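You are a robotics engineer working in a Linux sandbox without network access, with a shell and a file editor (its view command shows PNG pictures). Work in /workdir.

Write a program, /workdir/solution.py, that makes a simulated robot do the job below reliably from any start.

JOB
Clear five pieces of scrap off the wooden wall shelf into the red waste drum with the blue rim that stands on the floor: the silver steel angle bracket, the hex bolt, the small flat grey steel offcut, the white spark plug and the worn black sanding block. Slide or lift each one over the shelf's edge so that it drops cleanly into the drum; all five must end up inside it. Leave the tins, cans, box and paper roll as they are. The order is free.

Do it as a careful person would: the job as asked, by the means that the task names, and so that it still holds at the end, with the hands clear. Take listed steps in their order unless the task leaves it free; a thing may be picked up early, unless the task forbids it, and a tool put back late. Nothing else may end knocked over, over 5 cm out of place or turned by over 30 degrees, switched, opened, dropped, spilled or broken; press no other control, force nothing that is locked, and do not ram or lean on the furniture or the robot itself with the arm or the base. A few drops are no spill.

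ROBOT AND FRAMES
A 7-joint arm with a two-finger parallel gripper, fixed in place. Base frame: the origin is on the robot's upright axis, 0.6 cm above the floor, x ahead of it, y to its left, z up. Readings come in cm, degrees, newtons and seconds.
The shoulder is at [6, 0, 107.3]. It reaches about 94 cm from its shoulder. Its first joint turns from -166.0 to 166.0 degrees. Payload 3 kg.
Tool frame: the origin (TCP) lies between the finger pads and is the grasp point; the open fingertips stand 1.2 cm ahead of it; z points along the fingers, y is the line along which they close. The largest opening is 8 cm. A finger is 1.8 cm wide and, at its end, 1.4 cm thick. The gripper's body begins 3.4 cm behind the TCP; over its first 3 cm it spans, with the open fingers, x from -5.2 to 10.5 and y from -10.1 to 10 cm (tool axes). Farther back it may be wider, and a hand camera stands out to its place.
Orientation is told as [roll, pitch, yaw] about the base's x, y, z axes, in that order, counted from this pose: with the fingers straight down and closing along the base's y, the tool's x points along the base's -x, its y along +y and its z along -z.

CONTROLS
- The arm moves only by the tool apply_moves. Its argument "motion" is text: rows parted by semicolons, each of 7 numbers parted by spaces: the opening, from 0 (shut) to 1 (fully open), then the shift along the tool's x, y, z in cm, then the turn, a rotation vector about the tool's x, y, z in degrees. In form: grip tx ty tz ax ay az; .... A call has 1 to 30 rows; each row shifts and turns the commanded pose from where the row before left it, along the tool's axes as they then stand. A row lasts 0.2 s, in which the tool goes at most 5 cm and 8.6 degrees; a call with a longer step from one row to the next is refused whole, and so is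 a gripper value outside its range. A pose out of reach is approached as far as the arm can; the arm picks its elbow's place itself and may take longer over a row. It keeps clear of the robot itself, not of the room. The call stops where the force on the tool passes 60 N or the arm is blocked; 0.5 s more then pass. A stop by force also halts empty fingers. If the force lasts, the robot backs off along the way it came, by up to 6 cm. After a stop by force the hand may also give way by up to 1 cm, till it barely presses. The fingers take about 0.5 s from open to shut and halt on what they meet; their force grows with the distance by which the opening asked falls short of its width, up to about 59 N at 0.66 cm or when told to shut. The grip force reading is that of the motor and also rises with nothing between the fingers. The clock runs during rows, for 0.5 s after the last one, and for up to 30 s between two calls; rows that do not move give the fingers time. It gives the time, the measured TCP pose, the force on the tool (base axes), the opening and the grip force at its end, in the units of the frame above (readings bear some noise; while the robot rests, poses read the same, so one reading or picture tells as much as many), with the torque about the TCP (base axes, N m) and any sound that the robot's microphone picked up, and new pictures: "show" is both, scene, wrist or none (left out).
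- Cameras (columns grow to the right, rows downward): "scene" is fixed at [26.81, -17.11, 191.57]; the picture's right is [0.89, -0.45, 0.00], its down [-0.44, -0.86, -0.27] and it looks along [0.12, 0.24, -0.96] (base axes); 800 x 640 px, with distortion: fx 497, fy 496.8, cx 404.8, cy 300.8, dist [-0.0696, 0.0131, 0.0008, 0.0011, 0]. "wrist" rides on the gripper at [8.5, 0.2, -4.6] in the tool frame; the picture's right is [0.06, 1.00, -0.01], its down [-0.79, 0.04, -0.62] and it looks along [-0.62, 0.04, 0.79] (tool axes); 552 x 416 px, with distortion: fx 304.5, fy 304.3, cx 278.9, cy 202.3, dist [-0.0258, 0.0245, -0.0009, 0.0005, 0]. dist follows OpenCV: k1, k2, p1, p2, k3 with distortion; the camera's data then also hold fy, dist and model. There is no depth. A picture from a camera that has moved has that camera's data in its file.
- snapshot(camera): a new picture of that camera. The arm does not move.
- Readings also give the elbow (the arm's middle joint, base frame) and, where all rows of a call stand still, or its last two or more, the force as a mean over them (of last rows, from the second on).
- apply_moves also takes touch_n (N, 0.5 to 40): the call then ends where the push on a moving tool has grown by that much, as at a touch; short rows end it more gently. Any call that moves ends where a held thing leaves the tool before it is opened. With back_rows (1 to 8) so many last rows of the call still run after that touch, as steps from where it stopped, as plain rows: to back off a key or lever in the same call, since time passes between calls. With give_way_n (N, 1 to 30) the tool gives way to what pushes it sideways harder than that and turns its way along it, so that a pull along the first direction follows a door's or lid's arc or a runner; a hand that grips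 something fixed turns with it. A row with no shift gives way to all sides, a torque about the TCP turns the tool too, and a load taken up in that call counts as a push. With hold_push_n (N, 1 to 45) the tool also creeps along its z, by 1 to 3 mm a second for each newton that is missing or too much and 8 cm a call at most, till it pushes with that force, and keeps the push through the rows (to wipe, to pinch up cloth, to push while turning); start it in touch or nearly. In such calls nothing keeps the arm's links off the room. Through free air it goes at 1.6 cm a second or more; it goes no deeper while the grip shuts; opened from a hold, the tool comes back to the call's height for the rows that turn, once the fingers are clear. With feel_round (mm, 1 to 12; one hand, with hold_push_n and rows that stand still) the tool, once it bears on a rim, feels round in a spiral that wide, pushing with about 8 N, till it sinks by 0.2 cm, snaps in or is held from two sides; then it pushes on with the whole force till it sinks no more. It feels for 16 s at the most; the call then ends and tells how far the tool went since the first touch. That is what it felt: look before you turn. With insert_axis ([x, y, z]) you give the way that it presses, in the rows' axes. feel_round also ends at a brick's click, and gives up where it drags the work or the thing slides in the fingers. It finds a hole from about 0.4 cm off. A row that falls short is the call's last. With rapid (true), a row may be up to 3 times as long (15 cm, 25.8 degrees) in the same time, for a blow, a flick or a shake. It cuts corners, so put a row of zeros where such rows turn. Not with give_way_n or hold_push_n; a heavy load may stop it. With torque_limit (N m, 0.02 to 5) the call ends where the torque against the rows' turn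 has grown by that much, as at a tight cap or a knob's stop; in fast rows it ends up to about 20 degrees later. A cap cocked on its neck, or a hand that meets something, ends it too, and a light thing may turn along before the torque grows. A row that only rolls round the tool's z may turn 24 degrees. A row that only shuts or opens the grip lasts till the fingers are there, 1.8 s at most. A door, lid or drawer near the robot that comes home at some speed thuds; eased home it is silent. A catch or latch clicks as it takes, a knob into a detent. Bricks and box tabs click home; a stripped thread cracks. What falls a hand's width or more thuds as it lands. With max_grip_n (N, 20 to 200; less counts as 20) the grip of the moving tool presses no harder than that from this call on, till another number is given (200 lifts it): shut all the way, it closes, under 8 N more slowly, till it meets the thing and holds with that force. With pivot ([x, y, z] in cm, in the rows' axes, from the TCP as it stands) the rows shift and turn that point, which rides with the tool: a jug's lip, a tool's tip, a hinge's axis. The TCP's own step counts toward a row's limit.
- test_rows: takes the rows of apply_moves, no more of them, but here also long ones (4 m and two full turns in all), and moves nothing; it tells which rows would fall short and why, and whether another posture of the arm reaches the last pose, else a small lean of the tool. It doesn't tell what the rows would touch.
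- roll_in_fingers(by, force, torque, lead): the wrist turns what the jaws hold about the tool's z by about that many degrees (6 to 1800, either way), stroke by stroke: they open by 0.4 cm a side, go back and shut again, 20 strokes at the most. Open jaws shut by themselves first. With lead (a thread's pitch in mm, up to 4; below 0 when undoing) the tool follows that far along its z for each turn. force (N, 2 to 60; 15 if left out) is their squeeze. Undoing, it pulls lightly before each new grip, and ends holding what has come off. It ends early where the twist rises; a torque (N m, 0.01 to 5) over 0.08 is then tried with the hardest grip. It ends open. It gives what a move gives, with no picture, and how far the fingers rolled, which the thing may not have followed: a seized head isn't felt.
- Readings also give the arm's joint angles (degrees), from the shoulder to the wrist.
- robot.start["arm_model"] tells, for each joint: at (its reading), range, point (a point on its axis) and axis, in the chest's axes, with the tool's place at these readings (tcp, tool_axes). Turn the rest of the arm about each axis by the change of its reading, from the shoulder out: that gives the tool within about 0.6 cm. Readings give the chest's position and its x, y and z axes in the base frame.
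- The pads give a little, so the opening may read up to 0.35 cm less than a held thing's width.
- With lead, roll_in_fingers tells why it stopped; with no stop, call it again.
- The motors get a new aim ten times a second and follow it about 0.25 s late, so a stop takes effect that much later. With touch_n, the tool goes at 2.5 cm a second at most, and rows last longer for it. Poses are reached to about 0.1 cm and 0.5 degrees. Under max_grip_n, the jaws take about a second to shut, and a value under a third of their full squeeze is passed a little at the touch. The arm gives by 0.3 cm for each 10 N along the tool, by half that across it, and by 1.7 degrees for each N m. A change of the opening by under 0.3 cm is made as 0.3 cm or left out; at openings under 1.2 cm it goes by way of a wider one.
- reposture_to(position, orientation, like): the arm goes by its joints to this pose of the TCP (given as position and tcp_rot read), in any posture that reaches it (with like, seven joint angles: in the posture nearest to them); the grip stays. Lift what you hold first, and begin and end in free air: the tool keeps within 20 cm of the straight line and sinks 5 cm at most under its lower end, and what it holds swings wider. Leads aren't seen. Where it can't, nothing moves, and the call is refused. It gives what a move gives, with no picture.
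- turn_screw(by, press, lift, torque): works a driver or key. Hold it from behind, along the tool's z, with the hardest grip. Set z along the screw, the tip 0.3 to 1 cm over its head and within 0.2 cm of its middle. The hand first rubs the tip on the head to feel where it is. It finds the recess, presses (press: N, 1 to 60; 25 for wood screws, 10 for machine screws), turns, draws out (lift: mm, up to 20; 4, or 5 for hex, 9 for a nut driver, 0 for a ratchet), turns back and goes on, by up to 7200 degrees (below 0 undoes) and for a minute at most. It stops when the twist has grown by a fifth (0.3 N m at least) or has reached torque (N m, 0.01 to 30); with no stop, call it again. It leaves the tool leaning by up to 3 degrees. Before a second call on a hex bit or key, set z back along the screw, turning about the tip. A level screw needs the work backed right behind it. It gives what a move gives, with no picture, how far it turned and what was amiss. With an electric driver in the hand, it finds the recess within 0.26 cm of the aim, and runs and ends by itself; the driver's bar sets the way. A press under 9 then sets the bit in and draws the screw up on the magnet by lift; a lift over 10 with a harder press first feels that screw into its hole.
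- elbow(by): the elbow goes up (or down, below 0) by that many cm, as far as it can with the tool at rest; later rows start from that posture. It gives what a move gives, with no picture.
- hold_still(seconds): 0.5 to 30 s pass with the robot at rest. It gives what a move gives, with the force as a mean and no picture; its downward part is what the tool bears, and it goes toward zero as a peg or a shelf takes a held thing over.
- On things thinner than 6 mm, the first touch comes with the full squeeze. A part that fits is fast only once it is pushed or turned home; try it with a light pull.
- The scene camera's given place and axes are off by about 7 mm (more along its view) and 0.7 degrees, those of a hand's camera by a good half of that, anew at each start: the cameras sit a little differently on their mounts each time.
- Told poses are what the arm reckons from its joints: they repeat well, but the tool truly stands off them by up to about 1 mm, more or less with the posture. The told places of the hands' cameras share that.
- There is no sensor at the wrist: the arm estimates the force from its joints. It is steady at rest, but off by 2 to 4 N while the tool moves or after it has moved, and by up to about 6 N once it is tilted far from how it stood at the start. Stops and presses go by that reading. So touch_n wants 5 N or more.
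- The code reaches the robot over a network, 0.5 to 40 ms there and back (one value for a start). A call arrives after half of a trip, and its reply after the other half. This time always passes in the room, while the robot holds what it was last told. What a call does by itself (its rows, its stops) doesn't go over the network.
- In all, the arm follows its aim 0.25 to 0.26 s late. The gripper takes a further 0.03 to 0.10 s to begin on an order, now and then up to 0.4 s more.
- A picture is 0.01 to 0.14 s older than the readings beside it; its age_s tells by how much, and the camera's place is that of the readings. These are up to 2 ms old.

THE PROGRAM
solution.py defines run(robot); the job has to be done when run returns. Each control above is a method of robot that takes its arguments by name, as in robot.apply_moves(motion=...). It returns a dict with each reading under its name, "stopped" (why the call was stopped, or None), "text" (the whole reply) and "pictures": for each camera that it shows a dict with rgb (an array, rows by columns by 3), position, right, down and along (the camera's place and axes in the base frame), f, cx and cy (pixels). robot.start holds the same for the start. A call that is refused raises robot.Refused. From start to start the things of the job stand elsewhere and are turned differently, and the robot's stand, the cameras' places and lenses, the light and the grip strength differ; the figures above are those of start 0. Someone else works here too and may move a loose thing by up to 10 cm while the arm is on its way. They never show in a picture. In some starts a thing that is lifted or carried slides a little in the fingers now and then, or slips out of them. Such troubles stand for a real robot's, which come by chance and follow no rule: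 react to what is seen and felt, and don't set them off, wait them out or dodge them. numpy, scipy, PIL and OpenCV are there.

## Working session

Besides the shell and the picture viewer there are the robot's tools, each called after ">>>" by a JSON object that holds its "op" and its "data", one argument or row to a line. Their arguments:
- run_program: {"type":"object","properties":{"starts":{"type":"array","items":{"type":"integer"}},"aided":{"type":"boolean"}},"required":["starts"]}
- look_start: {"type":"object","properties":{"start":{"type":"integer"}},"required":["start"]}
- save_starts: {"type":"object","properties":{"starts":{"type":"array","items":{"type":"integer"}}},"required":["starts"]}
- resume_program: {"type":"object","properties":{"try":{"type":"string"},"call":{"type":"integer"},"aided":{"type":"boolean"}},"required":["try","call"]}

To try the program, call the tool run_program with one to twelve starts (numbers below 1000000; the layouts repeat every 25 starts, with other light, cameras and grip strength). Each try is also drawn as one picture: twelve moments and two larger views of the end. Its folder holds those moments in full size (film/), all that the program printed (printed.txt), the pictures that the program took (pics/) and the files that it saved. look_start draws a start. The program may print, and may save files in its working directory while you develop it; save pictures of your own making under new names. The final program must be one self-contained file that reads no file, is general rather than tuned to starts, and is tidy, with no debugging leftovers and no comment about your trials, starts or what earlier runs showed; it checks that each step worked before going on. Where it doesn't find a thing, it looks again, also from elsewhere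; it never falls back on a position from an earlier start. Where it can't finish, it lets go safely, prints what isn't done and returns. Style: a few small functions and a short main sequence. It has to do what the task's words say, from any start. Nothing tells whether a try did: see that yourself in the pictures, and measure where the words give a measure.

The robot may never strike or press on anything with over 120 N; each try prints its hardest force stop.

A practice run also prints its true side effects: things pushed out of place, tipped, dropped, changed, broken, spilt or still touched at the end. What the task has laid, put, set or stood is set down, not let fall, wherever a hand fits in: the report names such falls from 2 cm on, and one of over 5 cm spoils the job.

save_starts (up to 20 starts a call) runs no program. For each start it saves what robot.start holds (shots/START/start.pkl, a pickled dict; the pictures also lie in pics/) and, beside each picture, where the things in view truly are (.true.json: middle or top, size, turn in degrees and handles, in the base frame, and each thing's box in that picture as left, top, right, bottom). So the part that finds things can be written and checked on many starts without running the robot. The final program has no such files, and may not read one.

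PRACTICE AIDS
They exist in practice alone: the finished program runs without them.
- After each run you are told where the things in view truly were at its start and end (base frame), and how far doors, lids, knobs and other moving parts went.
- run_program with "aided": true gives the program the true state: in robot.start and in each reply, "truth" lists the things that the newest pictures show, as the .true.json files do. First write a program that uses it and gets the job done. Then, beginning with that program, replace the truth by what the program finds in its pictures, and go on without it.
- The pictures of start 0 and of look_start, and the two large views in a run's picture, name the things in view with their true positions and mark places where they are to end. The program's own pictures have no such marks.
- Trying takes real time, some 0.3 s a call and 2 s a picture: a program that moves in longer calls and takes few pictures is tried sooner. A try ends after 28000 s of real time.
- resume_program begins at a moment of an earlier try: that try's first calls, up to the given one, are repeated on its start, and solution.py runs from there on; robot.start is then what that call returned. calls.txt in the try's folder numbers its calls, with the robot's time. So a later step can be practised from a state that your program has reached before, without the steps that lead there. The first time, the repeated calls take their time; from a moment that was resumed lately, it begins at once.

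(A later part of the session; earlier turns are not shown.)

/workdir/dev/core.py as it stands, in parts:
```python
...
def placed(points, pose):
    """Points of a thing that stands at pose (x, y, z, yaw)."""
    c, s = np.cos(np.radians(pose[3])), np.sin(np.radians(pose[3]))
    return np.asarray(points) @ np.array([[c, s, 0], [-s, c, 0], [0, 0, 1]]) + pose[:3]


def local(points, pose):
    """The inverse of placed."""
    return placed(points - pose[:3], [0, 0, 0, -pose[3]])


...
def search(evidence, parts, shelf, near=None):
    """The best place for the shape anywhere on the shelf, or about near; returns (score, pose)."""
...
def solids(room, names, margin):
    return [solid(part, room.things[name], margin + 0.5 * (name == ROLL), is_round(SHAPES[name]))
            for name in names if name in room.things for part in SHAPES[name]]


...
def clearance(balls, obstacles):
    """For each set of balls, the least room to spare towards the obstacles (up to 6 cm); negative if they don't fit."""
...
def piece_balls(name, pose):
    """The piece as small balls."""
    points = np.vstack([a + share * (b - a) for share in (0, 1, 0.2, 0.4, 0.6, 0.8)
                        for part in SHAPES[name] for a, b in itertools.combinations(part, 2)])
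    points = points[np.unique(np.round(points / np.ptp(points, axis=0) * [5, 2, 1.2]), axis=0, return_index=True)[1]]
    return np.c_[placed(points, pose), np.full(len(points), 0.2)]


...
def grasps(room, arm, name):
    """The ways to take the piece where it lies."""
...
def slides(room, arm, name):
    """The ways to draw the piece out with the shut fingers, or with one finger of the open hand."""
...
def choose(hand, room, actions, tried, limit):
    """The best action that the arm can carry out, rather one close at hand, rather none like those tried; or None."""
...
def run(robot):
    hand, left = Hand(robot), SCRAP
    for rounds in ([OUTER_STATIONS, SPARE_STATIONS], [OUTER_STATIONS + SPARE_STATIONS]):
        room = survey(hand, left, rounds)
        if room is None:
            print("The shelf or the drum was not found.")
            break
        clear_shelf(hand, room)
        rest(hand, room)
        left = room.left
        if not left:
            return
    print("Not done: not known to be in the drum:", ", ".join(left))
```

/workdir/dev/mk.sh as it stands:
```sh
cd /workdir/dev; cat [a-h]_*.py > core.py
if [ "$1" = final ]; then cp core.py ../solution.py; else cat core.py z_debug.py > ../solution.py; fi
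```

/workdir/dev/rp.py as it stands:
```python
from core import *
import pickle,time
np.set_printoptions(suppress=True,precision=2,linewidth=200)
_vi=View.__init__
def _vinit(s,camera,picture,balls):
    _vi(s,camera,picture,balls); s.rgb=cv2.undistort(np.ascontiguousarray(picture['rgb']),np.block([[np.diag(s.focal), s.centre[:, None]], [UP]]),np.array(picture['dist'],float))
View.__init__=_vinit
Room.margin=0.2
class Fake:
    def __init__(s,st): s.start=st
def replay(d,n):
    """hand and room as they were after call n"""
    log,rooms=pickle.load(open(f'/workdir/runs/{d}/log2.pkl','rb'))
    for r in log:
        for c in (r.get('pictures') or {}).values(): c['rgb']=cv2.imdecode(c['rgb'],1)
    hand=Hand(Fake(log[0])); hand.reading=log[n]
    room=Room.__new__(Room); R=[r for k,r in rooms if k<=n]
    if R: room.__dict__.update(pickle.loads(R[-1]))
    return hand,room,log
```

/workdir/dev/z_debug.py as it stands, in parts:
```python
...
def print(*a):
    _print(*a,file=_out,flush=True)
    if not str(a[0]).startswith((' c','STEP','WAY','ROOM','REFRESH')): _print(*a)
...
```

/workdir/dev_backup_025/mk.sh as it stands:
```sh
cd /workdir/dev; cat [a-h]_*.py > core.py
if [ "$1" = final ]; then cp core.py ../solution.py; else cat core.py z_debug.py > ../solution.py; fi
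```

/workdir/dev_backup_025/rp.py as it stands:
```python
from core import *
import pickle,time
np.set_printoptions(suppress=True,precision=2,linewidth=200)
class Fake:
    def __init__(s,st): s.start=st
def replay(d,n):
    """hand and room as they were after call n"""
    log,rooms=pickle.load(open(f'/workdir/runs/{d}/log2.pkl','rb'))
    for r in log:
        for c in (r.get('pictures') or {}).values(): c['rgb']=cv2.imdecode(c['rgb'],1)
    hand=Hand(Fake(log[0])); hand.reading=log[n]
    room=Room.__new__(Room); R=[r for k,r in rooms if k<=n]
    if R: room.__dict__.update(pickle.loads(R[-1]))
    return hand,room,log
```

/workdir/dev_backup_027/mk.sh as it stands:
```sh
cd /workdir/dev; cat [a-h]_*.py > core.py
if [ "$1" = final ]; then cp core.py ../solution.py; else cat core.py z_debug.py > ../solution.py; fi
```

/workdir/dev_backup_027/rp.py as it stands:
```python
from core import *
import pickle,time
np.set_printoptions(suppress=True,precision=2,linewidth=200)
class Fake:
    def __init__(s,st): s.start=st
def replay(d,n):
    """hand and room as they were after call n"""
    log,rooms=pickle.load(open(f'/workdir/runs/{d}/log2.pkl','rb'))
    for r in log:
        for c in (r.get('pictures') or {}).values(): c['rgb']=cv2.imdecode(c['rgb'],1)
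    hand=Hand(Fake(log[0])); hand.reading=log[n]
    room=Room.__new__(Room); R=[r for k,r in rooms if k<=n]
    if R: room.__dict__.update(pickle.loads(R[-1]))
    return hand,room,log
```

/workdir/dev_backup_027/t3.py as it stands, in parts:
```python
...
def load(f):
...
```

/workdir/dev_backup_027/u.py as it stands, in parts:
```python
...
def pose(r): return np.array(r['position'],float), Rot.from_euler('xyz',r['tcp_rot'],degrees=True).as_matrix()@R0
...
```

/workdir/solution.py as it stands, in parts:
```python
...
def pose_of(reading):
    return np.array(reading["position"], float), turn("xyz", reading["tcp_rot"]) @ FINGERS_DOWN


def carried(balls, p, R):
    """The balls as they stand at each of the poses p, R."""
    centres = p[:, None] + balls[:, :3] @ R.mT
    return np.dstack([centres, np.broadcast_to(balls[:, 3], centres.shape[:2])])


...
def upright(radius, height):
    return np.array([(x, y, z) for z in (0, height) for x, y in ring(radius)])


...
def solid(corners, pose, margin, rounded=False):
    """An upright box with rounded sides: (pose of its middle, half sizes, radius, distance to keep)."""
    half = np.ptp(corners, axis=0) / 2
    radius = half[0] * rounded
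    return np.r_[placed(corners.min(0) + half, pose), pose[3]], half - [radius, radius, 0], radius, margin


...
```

```bash
cd /workdir/dev && cat > t49.py <<'E'
# moves of things with unchanged yaw/height between pictures (aided logs)
from rp import *
import glob
N=0
for f in sorted(glob.glob('/workdir/runs/*/log2.pkl')):
    d=f.split('/')[-2]
    if int(d[:3])<23: continue
    try: log,rooms=pickle.load(open(f,'rb'))
    except Exception: continue
    if not rooms or not log[0].get('truth'): continue
    N+=1; shelf=pickle.loads(rooms[0][1])['shelf']; T={}
    for n,r in enumerate(log):
        for t in r.get('truth') or []:
            k=t['name']
            if 'spanner' in k or 'tape' in k: continue
            if k in T:
                m,o=T[k]; dv=np.array(t['centre'])-o['centre']
                if np.linalg.norm(dv[:2])>2 and abs(dv[2])<.3 and not any(x['call'][1].get('touch_n')==20 and abs(np.linalg.norm(np.array(x['position'])-log[i+m]['position']-dv))<2 for i,x in enumerate(log[m+1:n+1])) and not any(x.get('gripper_force',0)>10 and x['finger_gap']>.3 and np.linalg.norm(np.array(x['position'])-o['centre'])<8 for x in log[m+1:n+1]):
                    print(d,k,local(np.array(o['centre']),shelf)[:2].round(1),'by',local(dv,[0,0,0,shelf[3]])[:2].round(1),'%.1f'%np.linalg.norm(dv),'dyaw',t['yaw']-o['yaw'])
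            T[k]=n,t
print(N,'runs')
E
python t49.py
```

```text
023_start12 spark plug [77.1  3.9] by [-1.4 -2. ] 2.5 dyaw -2.0
023_start3 hex bolt [105.8 -34.8] by [10.3 -7.1] 12.5 dyaw -135.0
023_start3 steel offcut [102.6  17.1] by [-0.4 -6.4] 6.4 dyaw 0.0
023_start5 sanding block [111.9  -9.9] by [ 0.1 -6.5] 6.5 dyaw 0.0
024_start0 sanding block [41.4  8.3] by [5.7 0.4] 5.7 dyaw 2.0
024_start0 sanding block [47.1  8.8] by [2.6 0.3] 2.6 dyaw -1.0
024_start0 steel offcut [105. -45.] by [-3.2 -3.3] 4.6 dyaw -1.0
024_start1 steel offcut [106.1 -26.6] by [ -4.7 -12.8] 13.7 dyaw 228.0
024_start1 steel bracket [96.5  4.9] by [  9.1 -18.1] 20.3 dyaw -9.0
024_start10 sanding block [116.7  -5.8] by [0.4 2.2] 2.3 dyaw -11.0
024_start12 spark plug [104.4 -27.9] by [-3.4  6.5] 7.3 dyaw 58.0
024_start12 spark plug [101.  -21.5] by [-1.8  1.4] 2.2 dyaw -25.0
024_start13 rubber seal [19.9 29.1] by [83.4  0. ] 83.4 dyaw 0.0
024_start13 hex bolt [ 91.4 -38.4] by [-1.8 -3.9] 4.3 dyaw 49.0
024_start6 sanding block [39.1 20.3] by [ 3.5 -9.3] 9.9 dyaw -1.0
025_start11 spark plug [119.8 -48.8] by [2.1 2.6] 3.3 dyaw -25.0
025_start13 rubber seal [20.  29.1] by [83.4  0. ] 83.4 dyaw 0.0
025_start13 steel bracket [111.2 -33.7] by [ -8.6 -11.6] 14.5 dyaw -12.0
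025_start13 hex bolt [100.8 -44.6] by [-0.5  3.2] 3.3 dyaw 222.0
025_start13 sanding block [104.  -36.6] by [2.6 1.4] 3.0 dyaw -10.0
025_start16 rubber seal [103.1  29.1] by [-83.3   0. ] 83.3 dyaw 0.0
025_start16 rubber seal [19.8 29.1] by [83.3 -0. ] 83.3 dyaw 0.0
025_start16 steel offcut [96.6  2.7] by [6.6 4.2] 7.8 dyaw 1.0
025_start17 steel offcut [110.7   2.3] by [-1.9  5.5] 5.8 dyaw -3.0
025_start4 steel bracket [110.2   8.6] by [  1.9 -14.3] 14.4 dyaw 18.0
026_start16 rubber seal [103.2  29. ] by [-83.3  -0. ] 83.3 dyaw 0.0
026_start16 rubber seal [19.9 29. ] by [83.3  0. ] 83.3 dyaw 0.0
026_start16 steel offcut [ 89.7 -13.8] by [-4.4  6. ] 7.4 dyaw -55.0
026_start17 steel offcut [102.6 -12.5] by [-3.4  1.7] 3.8 dyaw -60.0
026_start18 steel bracket [89.8  3.9] by [-7.5  4.3] 8.6 dyaw -3.0
026_start18 hex bolt [103.9 -16.1] by [-15.6 -12.5] 20.0 dyaw -216.0
026_start18 spark plug [77.3 -0.3] by [15.3 -7.8] 17.2 dyaw -1.0
026_start18 steel offcut [98.  15.9] by [-4.2  1.2] 4.4 dyaw -4.0
026_start2 steel bracket [108.7   5.3] by [1.6 6.8] 7.0 dyaw 0.0
026_start2 hex bolt [120.8 -42.3] by [6.6 8.2] 10.5 dyaw -304.0
026_start20 hex bolt [108.3 -28.7] by [-1.7 -2.3] 2.8 dyaw -68.0
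026_start20 sanding block [45.3 14.1] by [13.7  0.7] 13.7 dyaw -7.0
026_start21 steel offcut [98.8 -1.5] by [-13.1   3.8] 13.6 dyaw 17.0
026_start22 steel bracket [108.9 -38. ] by [-3.4 -4.1] 5.4 dyaw 1.0
026_start22 spark plug [ 90.8 -43.1] by [-3.7 -8.1] 8.9 dyaw -59.0
026_start22 steel bracket [ 92.8 -38.9] by [-1.1  2.5] 2.8 dyaw 20.0
026_start24 sanding block [43.9  7.1] by [-0.7  3.3] 3.3 dyaw -5.0
027_start25 sanding block [59.1 10.6] by [15.5 -0.1] 15.5 dyaw -5.0
027_start28 hex bolt [103.3 -35.5] by [-2.8 -1.4] 3.1 dyaw 24.0
027_start31 steel bracket [109.9  -3.7] by [ 6.9 -5.7] 8.9 dyaw -13.0
027_start34 hex bolt [96.8  7.1] by [ 20.2 -17.6] 26.8 dyaw -112.0
027_start34 steel offcut [121.5 -22.1] by [1.8 2. ] 2.7 dyaw 4.0
027_start34 steel offcut [123.4 -20.1] by [ -9.3 -14.8] 17.5 dyaw -27.0
027_start34 spark plug [119.6 -26. ] by [-8.8 -7.9] 11.9 dyaw 122.0
027_start43 steel bracket [99.8 -5. ] by [ 8.  -5.1] 9.5 dyaw -7.0
028_start38 spark plug [ 93.2 -37.8] by [3.  6.1] 6.8 dyaw -168.0
028_start42 spark plug [80.   6.4] by [ 7.9 -0.5] 7.9 dyaw -6.0
028_start63 steel bracket [123.   11.2] by [-4.7  2.8] 5.5 dyaw 0.0
028_start63 steel offcut [108.1  22.6] by [-0.1 -2.5] 2.5 dyaw -3.0
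028_start88 steel bracket [123.1   6.3] by [-4.4 -0.6] 4.5 dyaw 6.0
028_start88 steel bracket [114.1 -32.2] by [ -6.7 -10.9] 12.8 dyaw 4.0
028_start88 sanding block [103. -36.] by [ 2.4 -1.5] 2.8 dyaw -21.0
028_start88 steel offcut [113.7   7.3] by [-7.8 -2.4] 8.2 dyaw 1.0
029_start26 steel bracket [100.    5.9] by [ 10.4 -22.2] 24.5 dyaw -4.0
029_start27 spark plug [87.6  6.4] by [12.3  1.4] 12.3 dyaw -27.0
029_start27 sanding block [55.  11.2] by [15.4 -0.3] 15.4 dyaw -31.0
029_start29 steel bracket [112.6  -3.9] by [ 2.8 -7.4] 7.9 dyaw 2.0
029_start30 sanding block [113.4  -5.6] by [1.5 1.8] 2.3 dyaw 18.0
029_start30 spark plug [111.8 -15.9] by [5.8 0.7] 5.8 dyaw -10.0
029_start30 spark plug [117.5 -15.2] by [2.3 5.9] 6.3 dyaw -193.0
029_start32 sanding block [86.   6.9] by [14.7 -0.1] 14.7 dyaw 0.0
029_start32 sanding block [100.7   6.8] by [ 8.1 -0. ] 8.1 dyaw 7.0
029_start32 spark plug [113.6   6.7] by [  9.4 -12.6] 15.7 dyaw -18.0
029_start35 hex bolt [122.5  -9.7] by [ 2.5 -3.6] 4.3 dyaw 103.0
029_start35 steel offcut [111.2 -10.7] by [ 3.4 -0.1] 3.4 dyaw -11.0
029_start36 sanding block [42.5 11.3] by [ 5.2 -2.4] 5.7 dyaw -2.0
029_start36 sanding block [47.7  8.9] by [ 3.6 -1.7] 4.0 dyaw -1.0
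029_start36 spark plug [121.4 -38.1] by [2.5 7.7] 8.1 dyaw -171.0
029_start39 spark plug [114.5 -31.3] by [ 5.4 11.3] 12.5 dyaw 131.0
029_start39 hex bolt [99.4  6.1] by [ 21.7 -25.2] 33.2 dyaw -57.0
029_start45 spark plug [103.4   1.8] by [  8.8 -12.2] 15.0 dyaw -15.0
029_start47 steel bracket [128.7   7.2] by [-3.  -0.5] 3.1 dyaw 1.0
030_start48 hex bolt [99.1  5.7] by [  5.8 -15.7] 16.8 dyaw -35.0
030_start49 spark plug [100.4 -15.5] by [-1.  -2.1] 2.3 dyaw 150.0
030_start49 spark plug [ 99.4 -17.6] by [-1.9 -2.2] 2.9 dyaw 37.0
030_start51 hex bolt [97.7  7.9] by [ 12.  -25.2] 27.9 dyaw -91.0
030_start52 sanding block [56.3 11.2] by [18.3 -1. ] 18.3 dyaw -11.0
030_start52 sanding block [89.7  6.8] by [18.7  0.4] 18.7 dyaw 343.0
030_start52 spark plug [118.2 -48.7] by [-4.6  3.2] 5.7 dyaw -258.0
030_start52 steel offcut [107.5  17. ] by [ 5.1 -0.9] 5.2 dyaw -1.0
030_start54 steel bracket [109.8   8.9] by [  1.7 -15.4] 15.5 dyaw 23.0
030_start54 sanding block [103.5 -21.5] by [-3.3 -1.4] 3.5 dyaw -11.0
030_start55 spark plug [95.9  8. ] by [ 14.5 -11. ] 18.2 dyaw -20.0
030_start55 spark plug [115.2 -11.6] by [ 0.8 -2.3] 2.4 dyaw 54.0
030_start56 spark plug [107.6 -20. ] by [ 5.8 -3.9] 6.9 dyaw 133.0
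030_start57 steel offcut [110.5   7.8] by [ 14.1 -13.5] 19.6 dyaw -11.0
030_start59 spark plug [116.5 -22.5] by [1.6 2.2] 2.7 dyaw 156.0
030_start59 spark plug [118.2 -20.3] by [ 3.9 -3.2] 5.0 dyaw -77.0
030_start62 steel bracket [123.    9.1] by [-4.9  3.3] 5.9 dyaw 0.0
036_start60 spark plug [111.4   6.5] by [12.5  0.5] 12.5 dyaw -22.0
036_start61 steel offcut [103.    3.6] by [9.2 1.9] 9.4 dyaw -4.0
036_start61 sanding block [78.8 15. ] by [ 9.5 -0.6] 9.6 dyaw -7.0
036_start67 sanding block [47.5  8.6] by [17.5  3.1] 17.7 dyaw 0.0
036_start67 spark plug [109.3  -3.8] by [ 7.5 -5.7] 9.4 dyaw -6.0
036_start68 steel offcut [98.2 15.9] by [-0.4 -5.6] 5.7 dyaw 4.0
036_start69 sanding block [41.  11.5] by [30. -0.] 30.0 dyaw 6.0
036_start70 steel bracket [115.2   9. ] by [ 5.8 -1.4] 5.9 dyaw -2.0
036_start71 steel offcut [86.7  5.1] by [ 5.6 -0.3] 5.6 dyaw 2.0
036_start71 steel offcut [95.2  3.9] by [ 6.6 -7.3] 9.8 dyaw 0.0
036_start72 steel bracket [129.1   7.3] by [-4.9 -3.4] 5.9 dyaw 6.0
036_start73 steel offcut [111.2   5.9] by [0.6 5.3] 5.4 dyaw 1.0
036_start73 steel offcut [111.8  11.3] by [0.1 2.3] 2.3 dyaw 0.0
036_start73 hex bolt [99.6  5.1] by [  5.2 -13.9] 14.8 dyaw -13.0
050_start115 spark plug [ 88.7 -33.6] by [ 14.1 -11.9] 18.5 dyaw -163.0
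050_start115 steel offcut [89.7 12.4] by [-8.7 -1.6] 8.8 dyaw 1.0
050_start115 steel offcut [ 92.1 -40.9] by [ 6.2 -5.1] 8.0 dyaw 189.0
050_start12 hex bolt [100.7 -27. ] by [-2.7  1.5] 3.1 dyaw -62.0
050_start13 rubber seal [20.2 29.1] by [83.4 -0. ] 83.4 dyaw 0.0
050_start13 steel bracket [123.1   7.2] by [-4.5 -1.8] 4.8 dyaw 5.0
050_start13 spark plug [ 93.5 -43.6] by [ 4.6 -0.9] 4.7 dyaw 221.0
050_start23 steel offcut [111.1   6. ] by [0.8 5.5] 5.6 dyaw 0.0
054_start135 steel offcut [106.6   3.5] by [5.9 4.7] 7.5 dyaw -6.0
055_start23 hex bolt [99.   5.4] by [  4.1 -13.3] 13.9 dyaw -65.0
055_start23 hex bolt [107.1 -24.8] by [ 0.5 16.8] 16.8 dyaw -3.0
058_start136 sanding block [42.7 11.3] by [5.2 0.1] 5.2 dyaw 1.0
058_start136 sanding block [48.  11.4] by [2.7 0.1] 2.7 dyaw 2.0
058_start136 spark plug [118.6 -41.2] by [ 1.2 -6.4] 6.5 dyaw -5.0
058_start138 steel bracket [122.4   6.1] by [-6.2 -0.4] 6.2 dyaw 12.0
058_start138 spark plug [ 98.9 -32.8] by [-0.9 -2.8] 3.0 dyaw 66.0
058_start138 sanding block [101.9 -39.3] by [-0.3 -2. ] 2.0 dyaw 9.0
059_start136 spark plug [114.5 -46.4] by [-1.9 -3.8] 4.3 dyaw -22.0
060_start138 spark plug [ 95.9 -39.9] by [-4.7 -4.9] 6.8 dyaw 316.0
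060_start138 steel offcut [107.7  22.9] by [-1.   2.2] 2.4 dyaw -1.0
060_start147 steel bracket [129.    8.1] by [-2.1 -2.4] 3.2 dyaw -2.0
064_start13 rubber seal [20.2 29.2] by [83.4 -0. ] 83.4 dyaw 0.0
064_start13 steel offcut [108.2  22.3] by [-7.3  6.5] 9.8 dyaw 0.0
064_start13 rubber seal [103.6  29.2] by [-83.4   0. ] 83.4 dyaw 0.0
064_start13 rubber seal [20.2 29.2] by [83.4 -0. ] 83.4 dyaw 0.0
064_start13 rubber seal [103.6  29.2] by [-83.4   0. ] 83.4 dyaw 0.0
064_start13 rubber seal [20.2 29.2] by [83.4 -0. ] 83.4 dyaw 0.0
064_start13 rubber seal [103.6  29.2] by [-83.4   0. ] 83.4 dyaw 0.0
064_start138 steel bracket [121.8   7.8] by [-6.3 -3.8] 7.3 dyaw -2.0
064_start88 spark plug [ 93.8 -32.2] by [-0.4  2.9] 2.9 dyaw -158.0
068_start113 spark plug [ 93.7 -32.8] by [-1.5  1.5] 2.1 dyaw -5.0
068_start113 steel bracket [122.9  10.9] by [-5.5  1.7] 5.7 dyaw 0.0
068_start113 steel bracket [119.7   5.4] by [-5.2 -0.2] 5.2 dyaw 7.0
068_start13 rubber seal [20.1 29.1] by [83.4  0. ] 83.4 dyaw 0.0
068_start38 spark plug [ 92.3 -38.3] by [12.8  7.9] 15.0 dyaw 80.0
068_start63 sanding block [103.6 -35.8] by [4.  0.2] 4.0 dyaw -36.0
105 runs
```

```bash
cd /workdir && sed -n 26,45p runs/069_start155/calls.txt | cut -c1-120 | tr '\n' ';'; echo; sed -n 118,135p runs/069_start155/calls.txt | cut -c1-120 | tr '\n' ';'; echo; grep -h -B6 "stopped.*left the tool" runs/0[2-6]*/debug.txt 2>/dev/null | grep -c "^!"; cat > dev/t50.py <<'E'
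import glob,re
# every carry: piece, time from shutting to the loss / release, gap drift, where lost
rows=[]
for f in sorted(glob.glob('/workdir/runs/*/debug.txt')):
    d=f.split('/')[-2]
    if int(d[:3])<26: continue
    t0=None; step=''
    for line in open(f):
        if line.startswith('STEP'): step=line; t0=None
        m=re.match(r" c(\d+) t([\d.]+) rows\d+ .*?\[([-\d. ]+)\] F .* gap ([-\d.]+) ([-\d.]+)(.*)",line)
        if m and ' take ' in step:
            t,g,F=float(m[2]),float(m[4]),float(m[5])
            if t0 is None and F>8 and g>.15: t0,g0,F0=t,g,F
            elif t0 and t0>0 and ('left the tool' in m[6] or g<.15): rows.append((d,re.search('take (.*?) cost',step)[1],'LOST',round(t-t0,1),m[3],F0,g0,re.search(r'at (\[.*?\] z \[.*?\])',step)[1])); t0=-1
            elif t0 and t0>0 and g>7.5: rows.append((d,re.search('take (.*?) cost',step)[1],'ok',round(t-t0,1))); t0=-1
import collections
print(collections.Counter((r[1],r[2]) for r in rows))
for r in rows:
    if r[2]=='LOST': print(*r)
E
python dev/t50.py
```

```text
26 39.3 s reposture_to;27 40.3 s apply_moves;28 72.1 s reposture_to;29 73.5 s apply_moves;30 74.4 s apply_moves;31 76.8 s apply_moves;32 79.2 s apply_moves;33 80.1 s apply_moves;34 82.6 s apply_moves;35 85.1 s apply_moves;36 86.0 s apply_moves;37 87.5 s reposture_to;38 88.8 s apply_moves;39 91.2 s reposture_to;40 92.0 s reposture_to;41 92.9 s apply_moves;42 94.0 s reposture_to;43 95.4 s reposture_to;44 96.3 s apply_moves;45 99.6 s reposture_to;
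118 240.1 s apply_moves;119 242.4 s apply_moves;120 245.0 s apply_moves;121 246.3 s apply_moves;122 247.6 s reposture_to;123 248.9 s apply_moves;124 251.0 s reposture_to;125 252.0 s apply_moves;126 254.5 s reposture_to;127 255.5 s apply_moves;128 256.8 s reposture_to;129 259.1 s reposture_to;130 260.8 s apply_moves;131 262.7 s reposture_to;132 263.8 s reposture_to;133 264.8 s apply_moves;134 267.6 s reposture_to;135 268.5 s apply_moves;
35
Counter({('sanding block', 'ok'): 84, ('hex bolt', 'ok'): 84, ('spark plug', 'ok'): 83, ('angle bracket', 'ok'): 81, ('steel offcut', 'ok'): 80, ('angle bracket', 'LOST'): 9, ('hex bolt', 'LOST'): 6, ('spark plug', 'LOST'): 5, ('sanding block', 'LOST'): 5, ('steel offcut', 'LOST'): 4, ('sanding block, upside down', 'ok'): 1})
026_start21 spark plug LOST 1.2 77.53  7.12  3.69 45.1 1.2 [ 3.2 -0.   1.4] z [-0.02  0.24]
026_start23 steel offcut LOST 2.2 112.43   6.58   5.97 24.1 1.71 [-0.3  0.   1.2] z [0. 0.]
027_start28 angle bracket LOST 5.3 114.07 -23.65   2.48 61.6 4.32 [-4.4  0.   1.4] z [0.06 0.35]
028_start40 hex bolt LOST 1.7 98.38  7.73  4.28 62.1 0.96 [-0.5  0.   1.2] z [0. 0.]
028_start88 hex bolt LOST 1.2 98.2   6.21  4.26 36.0 1.12 [-0.5  0.   1.3] z [0.11 0.06]
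029_start32 steel offcut LOST 3.0 123.23  -3.58   7.26 50.5 1.69 [-0.3  0.   1.2] z [0. 0.]
029_start36 hex bolt LOST 1.5 97.73  7.3   4.27 18.1 1.07 [-0.6  0.   1.4] z [-0.34  0.1 ]
029_start36 angle bracket LOST 1.5 126.56   5.38   2.46 27.1 4.37 [ 1.  -0.   1.2] z [0. 0.]
029_start45 spark plug LOST 5.5 108.72   1.44   5.54 51.1 1.78 [1.1 0.  1.4] z [0.01 0.24]
029_start45 angle bracket LOST 1.4 114.88   8.41   2.39 50.8 4.34 [ 1.  -0.   1.3] z [0.08 0.1 ]
029_start45 sanding block LOST 2.6 38.34 11.69 17.94 45.9 6.19 [-4.3 -0.   2. ] z [0.13 0.2 ]
036_start61 spark plug LOST 2.5 94.26  5.2   7.2  26.0 1.04 [-1.2  0.   1.3] z [0.01 0.12]
036_start67 sanding block LOST 1.4 38.74 21.07  5.33 24.4 6.32 [ 0.  -0.   1.9] z [0.12 0.03]
036_start67 sanding block LOST 6.2 41.81 12.29 24.65 24.7 6.32 [ 0.1 -0.   2. ] z [0.23 0.06]
036_start68 sanding block LOST 3.8 32.42 12.8   8.47 37.4 6.69 [ 4.4 -0.   2.8] z [0.14 0.14]
036_start70 angle bracket LOST 6.7 112.54 -28.44 -19.46 61.8 4.34 [ 1.1 -0.   1.4] z [0.16 0.18]
049_start115 spark plug LOST 2.5  85.42 -11.78   2.38 18.6 1.06 [-1.2  0.   1.3] z [0.01 0.12]
050_start115 hex bolt LOST 1.5 98.03  7.6   4.27 22.1 1.03 [-0.5 -0.   1.2] z [0. 0.]
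050_start115 sanding block LOST 3.5 49.91 11.86 18.77 23.4 6.35 [0.  0.  1.8] z [0. 0.]
050_start115 steel offcut LOST 2.5 87.09  6.42  7.64 23.7 1.91 [-0.2 -0.   1.4] z [-0.2   0.13]
050_start12 angle bracket LOST 3.8 101.36   4.91   9.64 41.8 0.49 [ 6.8 -0.   3.8] z [0. 0.]
054_start135 hex bolt LOST 1.4 97.71  6.8   4.3  21.6 1.08 [-0.5  0.   1.3] z [0.12 0.01]
054_start135 angle bracket LOST 3.0 115.27   7.69  10.85 26.9 0.51 [6.8 0.  3.9] z [-0.02  0.16]
055_start23 angle bracket LOST 3.7 108.4    0.05   7.73 24.5 0.5 [ 6.8 -0.   3.8] z [0. 0.]
058_start138 steel offcut LOST 3.1 101.51   6.63   8.39 55.1 1.71 [-0.3  0.   1.2] z [0. 0.]
059_start136 angle bracket LOST 4.3 121.98   8.65  14.58 18.1 0.75 [ 6.8 -0.   4. ] z [ 0.18 -0.08]
064_start138 spark plug LOST 2.5 88.61  7.24  7.02 41.4 1.77 [1.1 0.  1.4] z [0.03 0.36]
064_start88 angle bracket LOST 1.4 116.81  14.61   6.95 47.9 0.51 [6.8 0.  4.1] z [0.42 0.39]
064_start88 hex bolt LOST 2.8 99.54  5.83  6.41 37.5 1.12 [-0.5  0.   1.2] z [0. 0.]
```

```bash
cd /workdir/dev && cat > t51.py <<'E'
from rp import *
import sys
rng=np.random.default_rng(int(sys.argv[1]))
for S in range(int(sys.argv[1]),25,2):
    hand,room,T=pickle.load(open(f'rooms/{S}.pkl','rb')); room.surveyed=True; all_=dict(room.things)
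    for name in list(room.pieces):
        k=0
        for _ in range(200):
            if k>=10: break
            room.things=dict(all_); pose=all_[name]+np.r_[placed([rng.uniform(5,10),0,0],[0,0,0,rng.uniform(0,360)]),0]
            B=piece_balls(name,pose); L=local(B[:,:3],room.shelf)
            if L[:,1].min()<0 or L[:,1].max()>33 or L[:,0].max()>131.5 or clearance(B[None],solids(room,set(all_)-{name},0.3))[0]<0: continue
            k+=1
            room.things={n:p for n,p in all_.items() if n not in SCRAP}; room.things[name]=pose; res=None
            for room.margin in (0.2,-0.6,-1.0,-1.5):
                if choose(hand,room,grasps(room,hand.arm,name),[],30) or choose(hand,room,slides(room,hand.arm,name),[],30): res=room.margin; break
            print(S,name.split()[-1],res,*local(pose[:3],room.shelf)[:2].round(1),*pose.round(2),flush=True)
E
export OMP_NUM_THREADS=1 OPENBLAS_NUM_THREADS=1; (python t51.py 0 > o1.txt &  python t51.py 1 > o2.txt; wait); cat o1.txt o2.txt | awk '{print $2,$3}' | sort | uniq -c
```

```text
    250 block 0.2
    250 bolt 0.2
      1 bracket -1.5
    239 bracket 0.2
      2 offcut -0.6
      1 offcut -1.0
      2 offcut -1.5
    242 offcut 0.2
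      3 offcut None
      1 plug -0.6
      3 plug -1.0
      1 plug -1.5
    245 plug 0.2
```

```bash
cd /workdir/dev && grep -h -v " 0.2 " o1.txt o2.txt; sed 's/hand, left = Hand(robot), SCRAP/hand, left = Hand(robot), (OFFCUT,)/; s/^MARGINS = .*/MARGINS = 0.2, -0.2, -0.6, -1.0/' core.py | cat - z_debug.py > ../solution.py; python - <<'E'
import json,glob
for f in sorted(glob.glob('/workdir/runs/069_start157/pics/*wrist.json'))[-12:-9]: print(f[-14:],{k:v for k,v in json.load(open(f)).items() if k in('t','time_s','call')})
E
sed -n 156,170p ../runs/069_start157/calls.txt | tr '\n' ';'; ls ../runs/069_start157/pics | grep "^17[7-9]"; grep -o '"time_s": [0-9.]*' ../runs/069_start157/pics/17[7-9]*
```

```text
0 plug -0.6 71.4 19.8 56.38 40.8 91.44 238.04
2 offcut -1.5 104.7 24.1 72.71 35.41 91.42 -11.25
14 offcut -1.5 101.9 27.3 82.56 32.72 91.8 304.01
14 offcut -1.0 104.2 26.1 83.2 30.17 91.8 304.01
22 offcut -0.6 104.4 23.5 83.54 12.32 92.17 471.98
22 offcut -0.6 109.9 23.4 87.64 8.56 92.17 471.98
13 offcut None 107.1 28.0 93.08 23.99 92.72 250.98
13 offcut None 104.4 30.2 92.98 27.44 92.72 250.98
13 offcut None 103.6 30.2 92.47 28.04 92.72 250.98
15 bracket -1.5 112.3 26.1 100.12 8.06 92.09 186.01
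17 plug -1.0 76.2 18.1 69.42 -17.84 92.5 179.83
17 plug -1.0 79.2 19.5 70.53 -20.99 92.5 179.83
17 plug -1.5 78.4 21.4 72.51 -20.32 92.5 179.83
23 plug -1.0 70.2 18.3 46.16 50.39 92.66 235.57
179_wrist.json {}
184_wrist.json {}
187_wrist.json {}
156 365.5 s reposture_to;157 368.1 s reposture_to;158 369.0 s reposture_to;159 369.9 s apply_moves;160 371.2 s reposture_to;161 374.2 s reposture_to;162 375.2 s apply_moves;163 379.9 s reposture_to;164 380.8 s apply_moves;165 381.9 s reposture_to;166 384.1 s reposture_to;167 385.1 s reposture_to;168 386.8 s apply_moves;169 388.0 s reposture_to;170 390.9 s reposture_to;178_scene.json
178_scene.png
179_scene.json
179_scene.png
179_wrist.json
179_wrist.png
```

```bash
cd /workdir && sed -n 160,199p runs/069_start157/calls.txt | awk '{printf "%s:%s ",$1,substr($4,1,1)}'
```

```text
160:r 161:r 162:a 163:r 164:a 165:r 166:r 167:r 168:a 169:r 170:r 171:r 172:a 173:r 174:r 175:r 176:a 177:r 178:r 179:a 180:r 181:a 182:r 183:r 184:a 185:r 186:r 187:r 188:a 189:r 190:r 191:r 192:a 193:r 194:r 195:r 196:r 197:a 198:a 
```

>>> {"op": "resume_program", "data": {
  "try": "069_start157",
  "call": 155,
  "aided": true
}}

```text
start 157: the program ran to its end; ended at 363 s after 0 calls; force stops 0; side effects: none; picture: runs/070_start157/film.png
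truly, at the start (base frame, cm): steel bracket middle [66.5, -48.8, 94.4], turned 50.0 degrees; waste drum middle [40.2, -49.8, 27.7], turned 13.0 degrees; hex bolt middle [59.6, -22.4, 92.7], turned -87.0 degrees; steel offcut middle [70.5, -32.6, 92.0], turned -48.0 degrees; spark plug middle [63.9, -1.2, 92.7], turned -82.0 degrees; sanding block middle [48.6, 44.5, 93.6], turned -75.0 degrees; seam sealer tin middle [58.6, 11.9, 98.9], turned -83.0 degrees; abrasive discs box middle [77.3, -12.1, 105.4], turned -87.0 degrees; primer can middle [75.3, -22.0, 101.9], turned -26.0 degrees
truly, at the end (base frame, cm): steel bracket middle [31.1, -45.9, 3.2], turned 104.0 degrees; waste drum middle [40.2, -49.8, 27.7], turned 13.0 degrees; hex bolt middle [48.3, -38.4, 1.5], turned 47.0 degrees; steel offcut middle [79.1, -28.6, 92.0], turned -56.0 degrees; spark plug middle [49.1, -57.3, 1.5], turned 84.0 degrees; sanding block middle [42.6, -45.6, 2.4], turned -147.0 degrees; masking paper roll middle [81.2, -42.5, 127.9], turned -88.0 degrees
Traceback (most recent call last):
  File "solution.py", line 1414, in run
    try: _run(_Spy(robot))
         ~~~~^^^^^^^^^^^^^
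  File "solution.py", line 1321, in run
    hand, left = Hand(robot), (OFFCUT,)
                 ~~~~^^^^^^^
  File "solution.py", line 1020, in __init__
    self.robot, self.arm, self.reading = robot, Arm(robot.start), robot.start
                                                ~~~^^^^^^^^^^^^^
  File "solution.py", line 88, in __init__
    camera, (p, R) = start["pictures"]["wrist"], pose_of(start)
                     ~~~~~~~~~~~~~~~~~^^^^^^^^^
KeyError: 'wrist'
```

```bash
cd /workdir && sh dev/mk.sh final; d=$(ls -d runs/*_start157 | tail -1); grep -A22 -m1 "STEP.*drag" $d/debug.txt | cut -c1-150
```

```text
(no output)
```

```bash
cd /workdir/dev && sed 's/hand, left = Hand(robot), SCRAP/hand, left = Hand(robot), (OFFCUT,)/; s/^MARGINS = .*/MARGINS = 0.2, -0.2, -0.6, -1.0/' core.py | cat - z_debug.py > ../solution.py; sed -n 148,160p ../runs/069_start157/calls.txt | awk '{printf "%s:%s ",$1,substr($4,1,1)}'
```

```text
148:a 149:r 150:r 151:a 152:a 153:a 154:a 155:r 156:r 157:r 158:r 159:a 160:r 
```

>>> {"op": "resume_program", "data": {
  "try": "069_start157",
  "call": 162,
  "aided": true
}}

```text
start 157: the program ran to its end; ended at 556 s after 80 calls; force stops 0; side effects: none; picture: runs/071_start157/film.png
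truly, at the start (base frame, cm): steel bracket middle [66.5, -48.8, 94.4], turned 50.0 degrees; waste drum middle [40.2, -49.8, 27.7], turned 13.0 degrees; hex bolt middle [59.6, -22.4, 92.7], turned -87.0 degrees; steel offcut middle [70.5, -32.6, 92.0], turned -48.0 degrees; spark plug middle [63.9, -1.2, 92.7], turned -82.0 degrees; sanding block middle [48.6, 44.5, 93.6], turned -75.0 degrees; seam sealer tin middle [58.6, 11.9, 98.9], turned -83.0 degrees; abrasive discs box middle [77.3, -12.1, 105.4], turned -87.0 degrees; primer can middle [75.3, -22.0, 101.9], turned -26.0 degrees
truly, at the end (base frame, cm): steel bracket middle [31.1, -45.9, 3.2], turned 104.0 degrees; waste drum middle [40.2, -49.8, 27.7], turned 13.0 degrees; hex bolt middle [48.3, -38.4, 1.5], turned 47.0 degrees; steel offcut middle [34.6, -47.4, 1.1], turned 104.0 degrees; spark plug middle [49.1, -57.3, 1.5], turned 84.0 degrees; sanding block middle [42.5, -45.6, 2.4], turned -147.0 degrees; masking paper roll middle [81.2, -42.5, 127.9], turned -88.0 degrees; primer can middle [77.5, -20.2, 101.9], turned -40.0 degrees
! failed c33 slide drag steel offcut
! failed c38 slide drag steel offcut
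```

```bash
cd /workdir && sh dev/mk.sh final; d=$(ls -d runs/*_start157 | tail -1); grep -A22 -m1 "STEP.*drag" $d/debug.txt | cut -c1-150
```

```text
STEP t7.3 drag steel offcut cost 13.8 at [-6.  -0.6  3.3] z [-0.52  0.46] cam 105 gap 8.0 spare 0.3 SHIFT [  9.64 -11.49]
WAY t0.2 [(96, -23, 27), (108, 9, 11), (101, 21, 9)] spare 0.2 
 c25 t435.2 rows1 reposture_to [108.46   8.51  10.89] F [1.8, 0.2, -0.5] gap 7.95 0.0  
 c26 t436.2 rows1 reposture_to [101.14  20.92   8.83] F [1.9, -1.3, -0.2] gap 7.95 0.0  
 c27 t437.3 rows3  [101.16  20.9    8.82] F [1.5, -1.0, -0.9] gap 7.96 0.3  
 c28 t438.2 rows2 {'show': 'both'} [101.16  20.9    8.82] F [1.4, -1.1, -0.9] gap 7.96 0.8  
REFRESH t0.1 ['steel offcut d=[ 0.24  0.07 -1.  ] agree 0.90 err [0.12 0.2 ]']
STEP t7.8 drag steel offcut cost 15.7 at [-6.  -0.8  3.2] z [-0.52  0.48] cam 106 gap 8.0 spare 0.2 SHIFT [  9.64 -11.49]
 c29 t447.0 rows1 {'touch_n': 10} [101.13  21.07   8.81] F [1.7, -1.0, 0.9] gap 8.0 1.3  
 c30 t449.3 rows10 {'touch_n': 10} [101.15  21.13   5.9 ] F [0.9, -0.1, 0.1] gap 7.98 1.4 stopped in row 9: TOUCH 
 c31 t450.4 rows3  [101.2   21.13   5.9 ] F [2.0, -1.7, -0.2] gap 7.96 0.3  
 c32 t451.6 rows3  [101.09  21.12   8.75] F [2.6, -0.5, -1.3] gap 7.95 0.1  
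 c33 t452.5 rows2 {'show': 'both'} [101.1   21.12   8.74] F [2.9, -0.4, -0.6] gap 7.95 0.1  
REFRESH t0.1 ['steel offcut d=[-0.01  0.04  0.74] agree 0.85 err [0.11 0.24]']
! failed c33 slide drag steel offcut
STEP t7.3 drag steel offcut cost 15.8 at [-6.  -0.5  3.3] z [-0.52  0.48] cam 106 gap 8.0 spare 0.1 SHIFT [  9.64 -11.49]
 c34 t460.7 rows1 {'touch_n': 10} [101.12  21.     8.8 ] F [3.2, -0.6, -0.2] gap 7.95 0.1  
 c35 t463.1 rows10 {'touch_n': 10} [101.2   21.     5.75] F [1.5, -0.6, 0.4] gap 7.95 0.1 stopped in row 10: TOUCH 
 c36 t464.2 rows3  [101.15  20.92   5.81] F [1.9, -1.2, -0.1] gap 7.95 0.1  
 c37 t465.3 rows3  [101.16  20.99   8.72] F [1.5, -0.3, -0.8] gap 7.95 0.0  
 c38 t466.2 rows2 {'show': 'both'} [101.17  20.98   8.69] F [1.6, -0.3, -0.6] gap 7.95 0.1  
REFRESH t0.1 ['steel offcut d=[-0.01 -0.   -0.04] agree 0.87 err [0.1  0.24]']
! failed c38 slide drag steel offcut
```

```bash
cd /workdir/dev; cat > t52.py <<'E'
from rp import *
hand,room,log=replay('071_start157',28)
print({n:p[:2].round(1).tolist() for n,p in room.things.items()})
can=[solid(upright(3.2,20),[75.3,-22.0,91.9,0],0,True)]
for n in range(24,60):
    r=log[n]; p,R=pose_of(r); H=hand.arm.hand(r['finger_gap']); B=carried(H,p[None],R[None])[0]
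    c=clearance(B[:,None],can); k=c.argmin()
    t=[t for t in r.get('truth') or [] if t['name']=='primer can']
    print(n,local(p,room.shelf).round(1),'%.2f'%c[k],H[k],t and (t[0]['centre'],t[0]['yaw'],t[0]['tilt']))
E
python t52.py
```

```text
{'big tin': [58.7, 11.9], 'box': [77.1, -12.1], 'small tin': [62.1, 52.7], 'can 1': [66.1, 25.2], 'can 2': [75.4, -21.9], 'can 3': [80.3, 0.1], 'paper roll': [80.8, -42.4], 'steel offcut': [79.2, -28.4]}
24 [ 95.7 -23.5  27.3] 6.00 [0.35 4.67 0.6  0.7 ] []
25 [108.5   8.5  10.9] 6.00 [0.35 4.67 0.6  0.7 ] ([75.3, -22.0, 101.9], -26.0, 0)
26 [101.1  20.9   8.8] -0.75 [ 0.   -4.78 -0.3   1.  ] ([76.8, -21.1, 101.9], -39.0, 0)
27 [101.2  20.9   8.8] -0.75 [ 0.   -4.78 -0.3   1.  ] ([76.8, -21.2, 101.9], -39.0, 0)
28 [101.2  20.9   8.8] -0.75 [ 0.   -4.78 -0.3   1.  ] ([76.8, -21.2, 101.9], -39.0, 0)
29 [101.1  21.1   8.8] -0.82 [ 0.  -4.8 -0.3  1. ] ([76.9, -21.2, 101.9], -40.0, 1)
30 [101.1  21.1   5.9] -0.87 [ 0.   -4.79 -0.3   1.  ] ([77.1, -20.8, 101.9], -38.0, 1)
31 [101.2  21.1   5.9] -0.91 [ 0.   -4.78 -0.3   1.  ] ([77.1, -20.8, 101.9], -38.0, 1)
32 [101.1  21.1   8.8] -0.86 [ 9.91  0.04 -6.31  2.6 ] ([77.2, -20.8, 101.9], -38.0, 1)
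33 [101.1  21.1   8.7] -0.85 [ 9.91  0.04 -6.31  2.6 ] ([77.2, -20.8, 101.9], -38.0, 1)
34 [101.1  21.    8.8] -0.82 [ 9.91  0.04 -6.31  2.6 ] ([77.2, -20.8, 101.9], -38.0, 1)
35 [101.2  21.    5.8] -0.80 [ 9.91  0.04 -6.31  2.6 ] ([77.1, -20.7, 101.9], -39.0, 0)
36 [101.1  20.9   5.8] -0.88 [ 9.91  0.04 -6.31  2.6 ] ([77.1, -20.7, 101.9], -39.0, 0)
37 [101.2  21.    8.7] -0.82 [ 9.91  0.04 -6.31  2.6 ] ([77.1, -20.7, 101.9], -39.0, 0)
38 [101.2  21.    8.7] -0.83 [ 9.91  0.04 -6.31  2.6 ] ([77.1, -20.7, 101.9], -39.0, 0)
39 [105.1  15.2   6.7] 1.63 [ 9.91  0.04 -6.31  2.6 ] ([77.1, -20.7, 101.9], -39.0, 0)
40 [104.8  14.3   8.8] 1.55 [ 9.91  0.04 -6.31  2.6 ] ([77.1, -20.7, 101.9], -39.0, 0)
41 [104.8  14.3   8.8] 1.54 [ 9.91  0.04 -6.31  2.6 ] ([77.1, -20.7, 101.9], -39.0, 0)
42 [104.8  14.3   8.8] 1.54 [ 9.91  0.04 -6.31  2.6 ] ([77.1, -20.7, 101.9], -39.0, 0)
43 [104.2  17.8   8.7] 0.65 [ 9.91  0.04 -6.31  2.6 ] ([77.1, -20.7, 101.9], -39.0, 0)
44 [101.1  21.2   4.3] -0.92 [ 0.   -4.78 -0.3   1.  ] ([77.5, -20.4, 101.9], -39.0, 0)
45 [100.9  21.2   3.6] -0.95 [ 9.91  0.04 -6.31  2.6 ] ([77.5, -20.2, 101.9], -40.0, 0)
46 [101.1  21.2   3.3] -0.96 [ 0.   -4.78 -0.3   1.  ] ([77.6, -20.2, 101.9], -40.0, 0)
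47 [101.   21.2   3.2] -0.95 [ 0.   -4.76 -0.3   1.  ] ([77.6, -20.2, 101.9], -40.0, 0)
48 [101.   21.2   3.2] -0.93 [ 0.   -4.76 -0.3   1.  ] ([77.6, -20.2, 101.9], -40.0, 0)
49 [101.1  21.2   3.1] -0.96 [ 0.   -4.76 -0.3   1.  ] ([77.6, -20.2, 101.9], -40.0, 0)
50 [101.1  21.2   3. ] -0.97 [ 0.   -4.75 -0.3   1.  ] ([77.6, -20.2, 101.9], -40.0, 0)
51 [110.6  10.    3. ] 6.00 [0.35 4.65 0.6  0.7 ] ([77.5, -20.2, 101.9], -40.0, 0)
52 [110.7   9.8   3.4] 6.00 [0.35 4.67 0.6  0.7 ] ([77.5, -20.2, 101.9], -40.0, 0)
53 [110.7   9.8   3.4] 6.00 [0.35 4.67 0.6  0.7 ] ([77.5, -20.2, 101.9], -40.0, 0)
54 [111.5   8.2   4.1] 6.00 [0.35 4.67 0.6  0.7 ] ([77.5, -20.2, 101.9], -40.0, 0)
55 [112.8   6.8   8.7] 6.00 [0.35 4.67 0.6  0.7 ] ([77.5, -20.2, 101.9], -40.0, 0)
56 [112.8   6.8   8.7] 6.00 [0.35 4.67 0.6  0.7 ] ([77.5, -20.2, 101.9], -40.0, 0)
57 [116.6   0.5   9.1] 6.00 [0.35 4.67 0.6  0.7 ] ([77.5, -20.2, 101.9], -40.0, 0)
58 [115.   10.2   6.9] 4.59 [  1.1   9.2 -10.4   1.1] ([77.5, -20.2, 101.9], -40.0, 0)
59 [115.   10.1   7. ] 4.61 [  1.1   9.2 -10.4   1.1] ([77.5, -20.2, 101.9], -40.0, 0)
```

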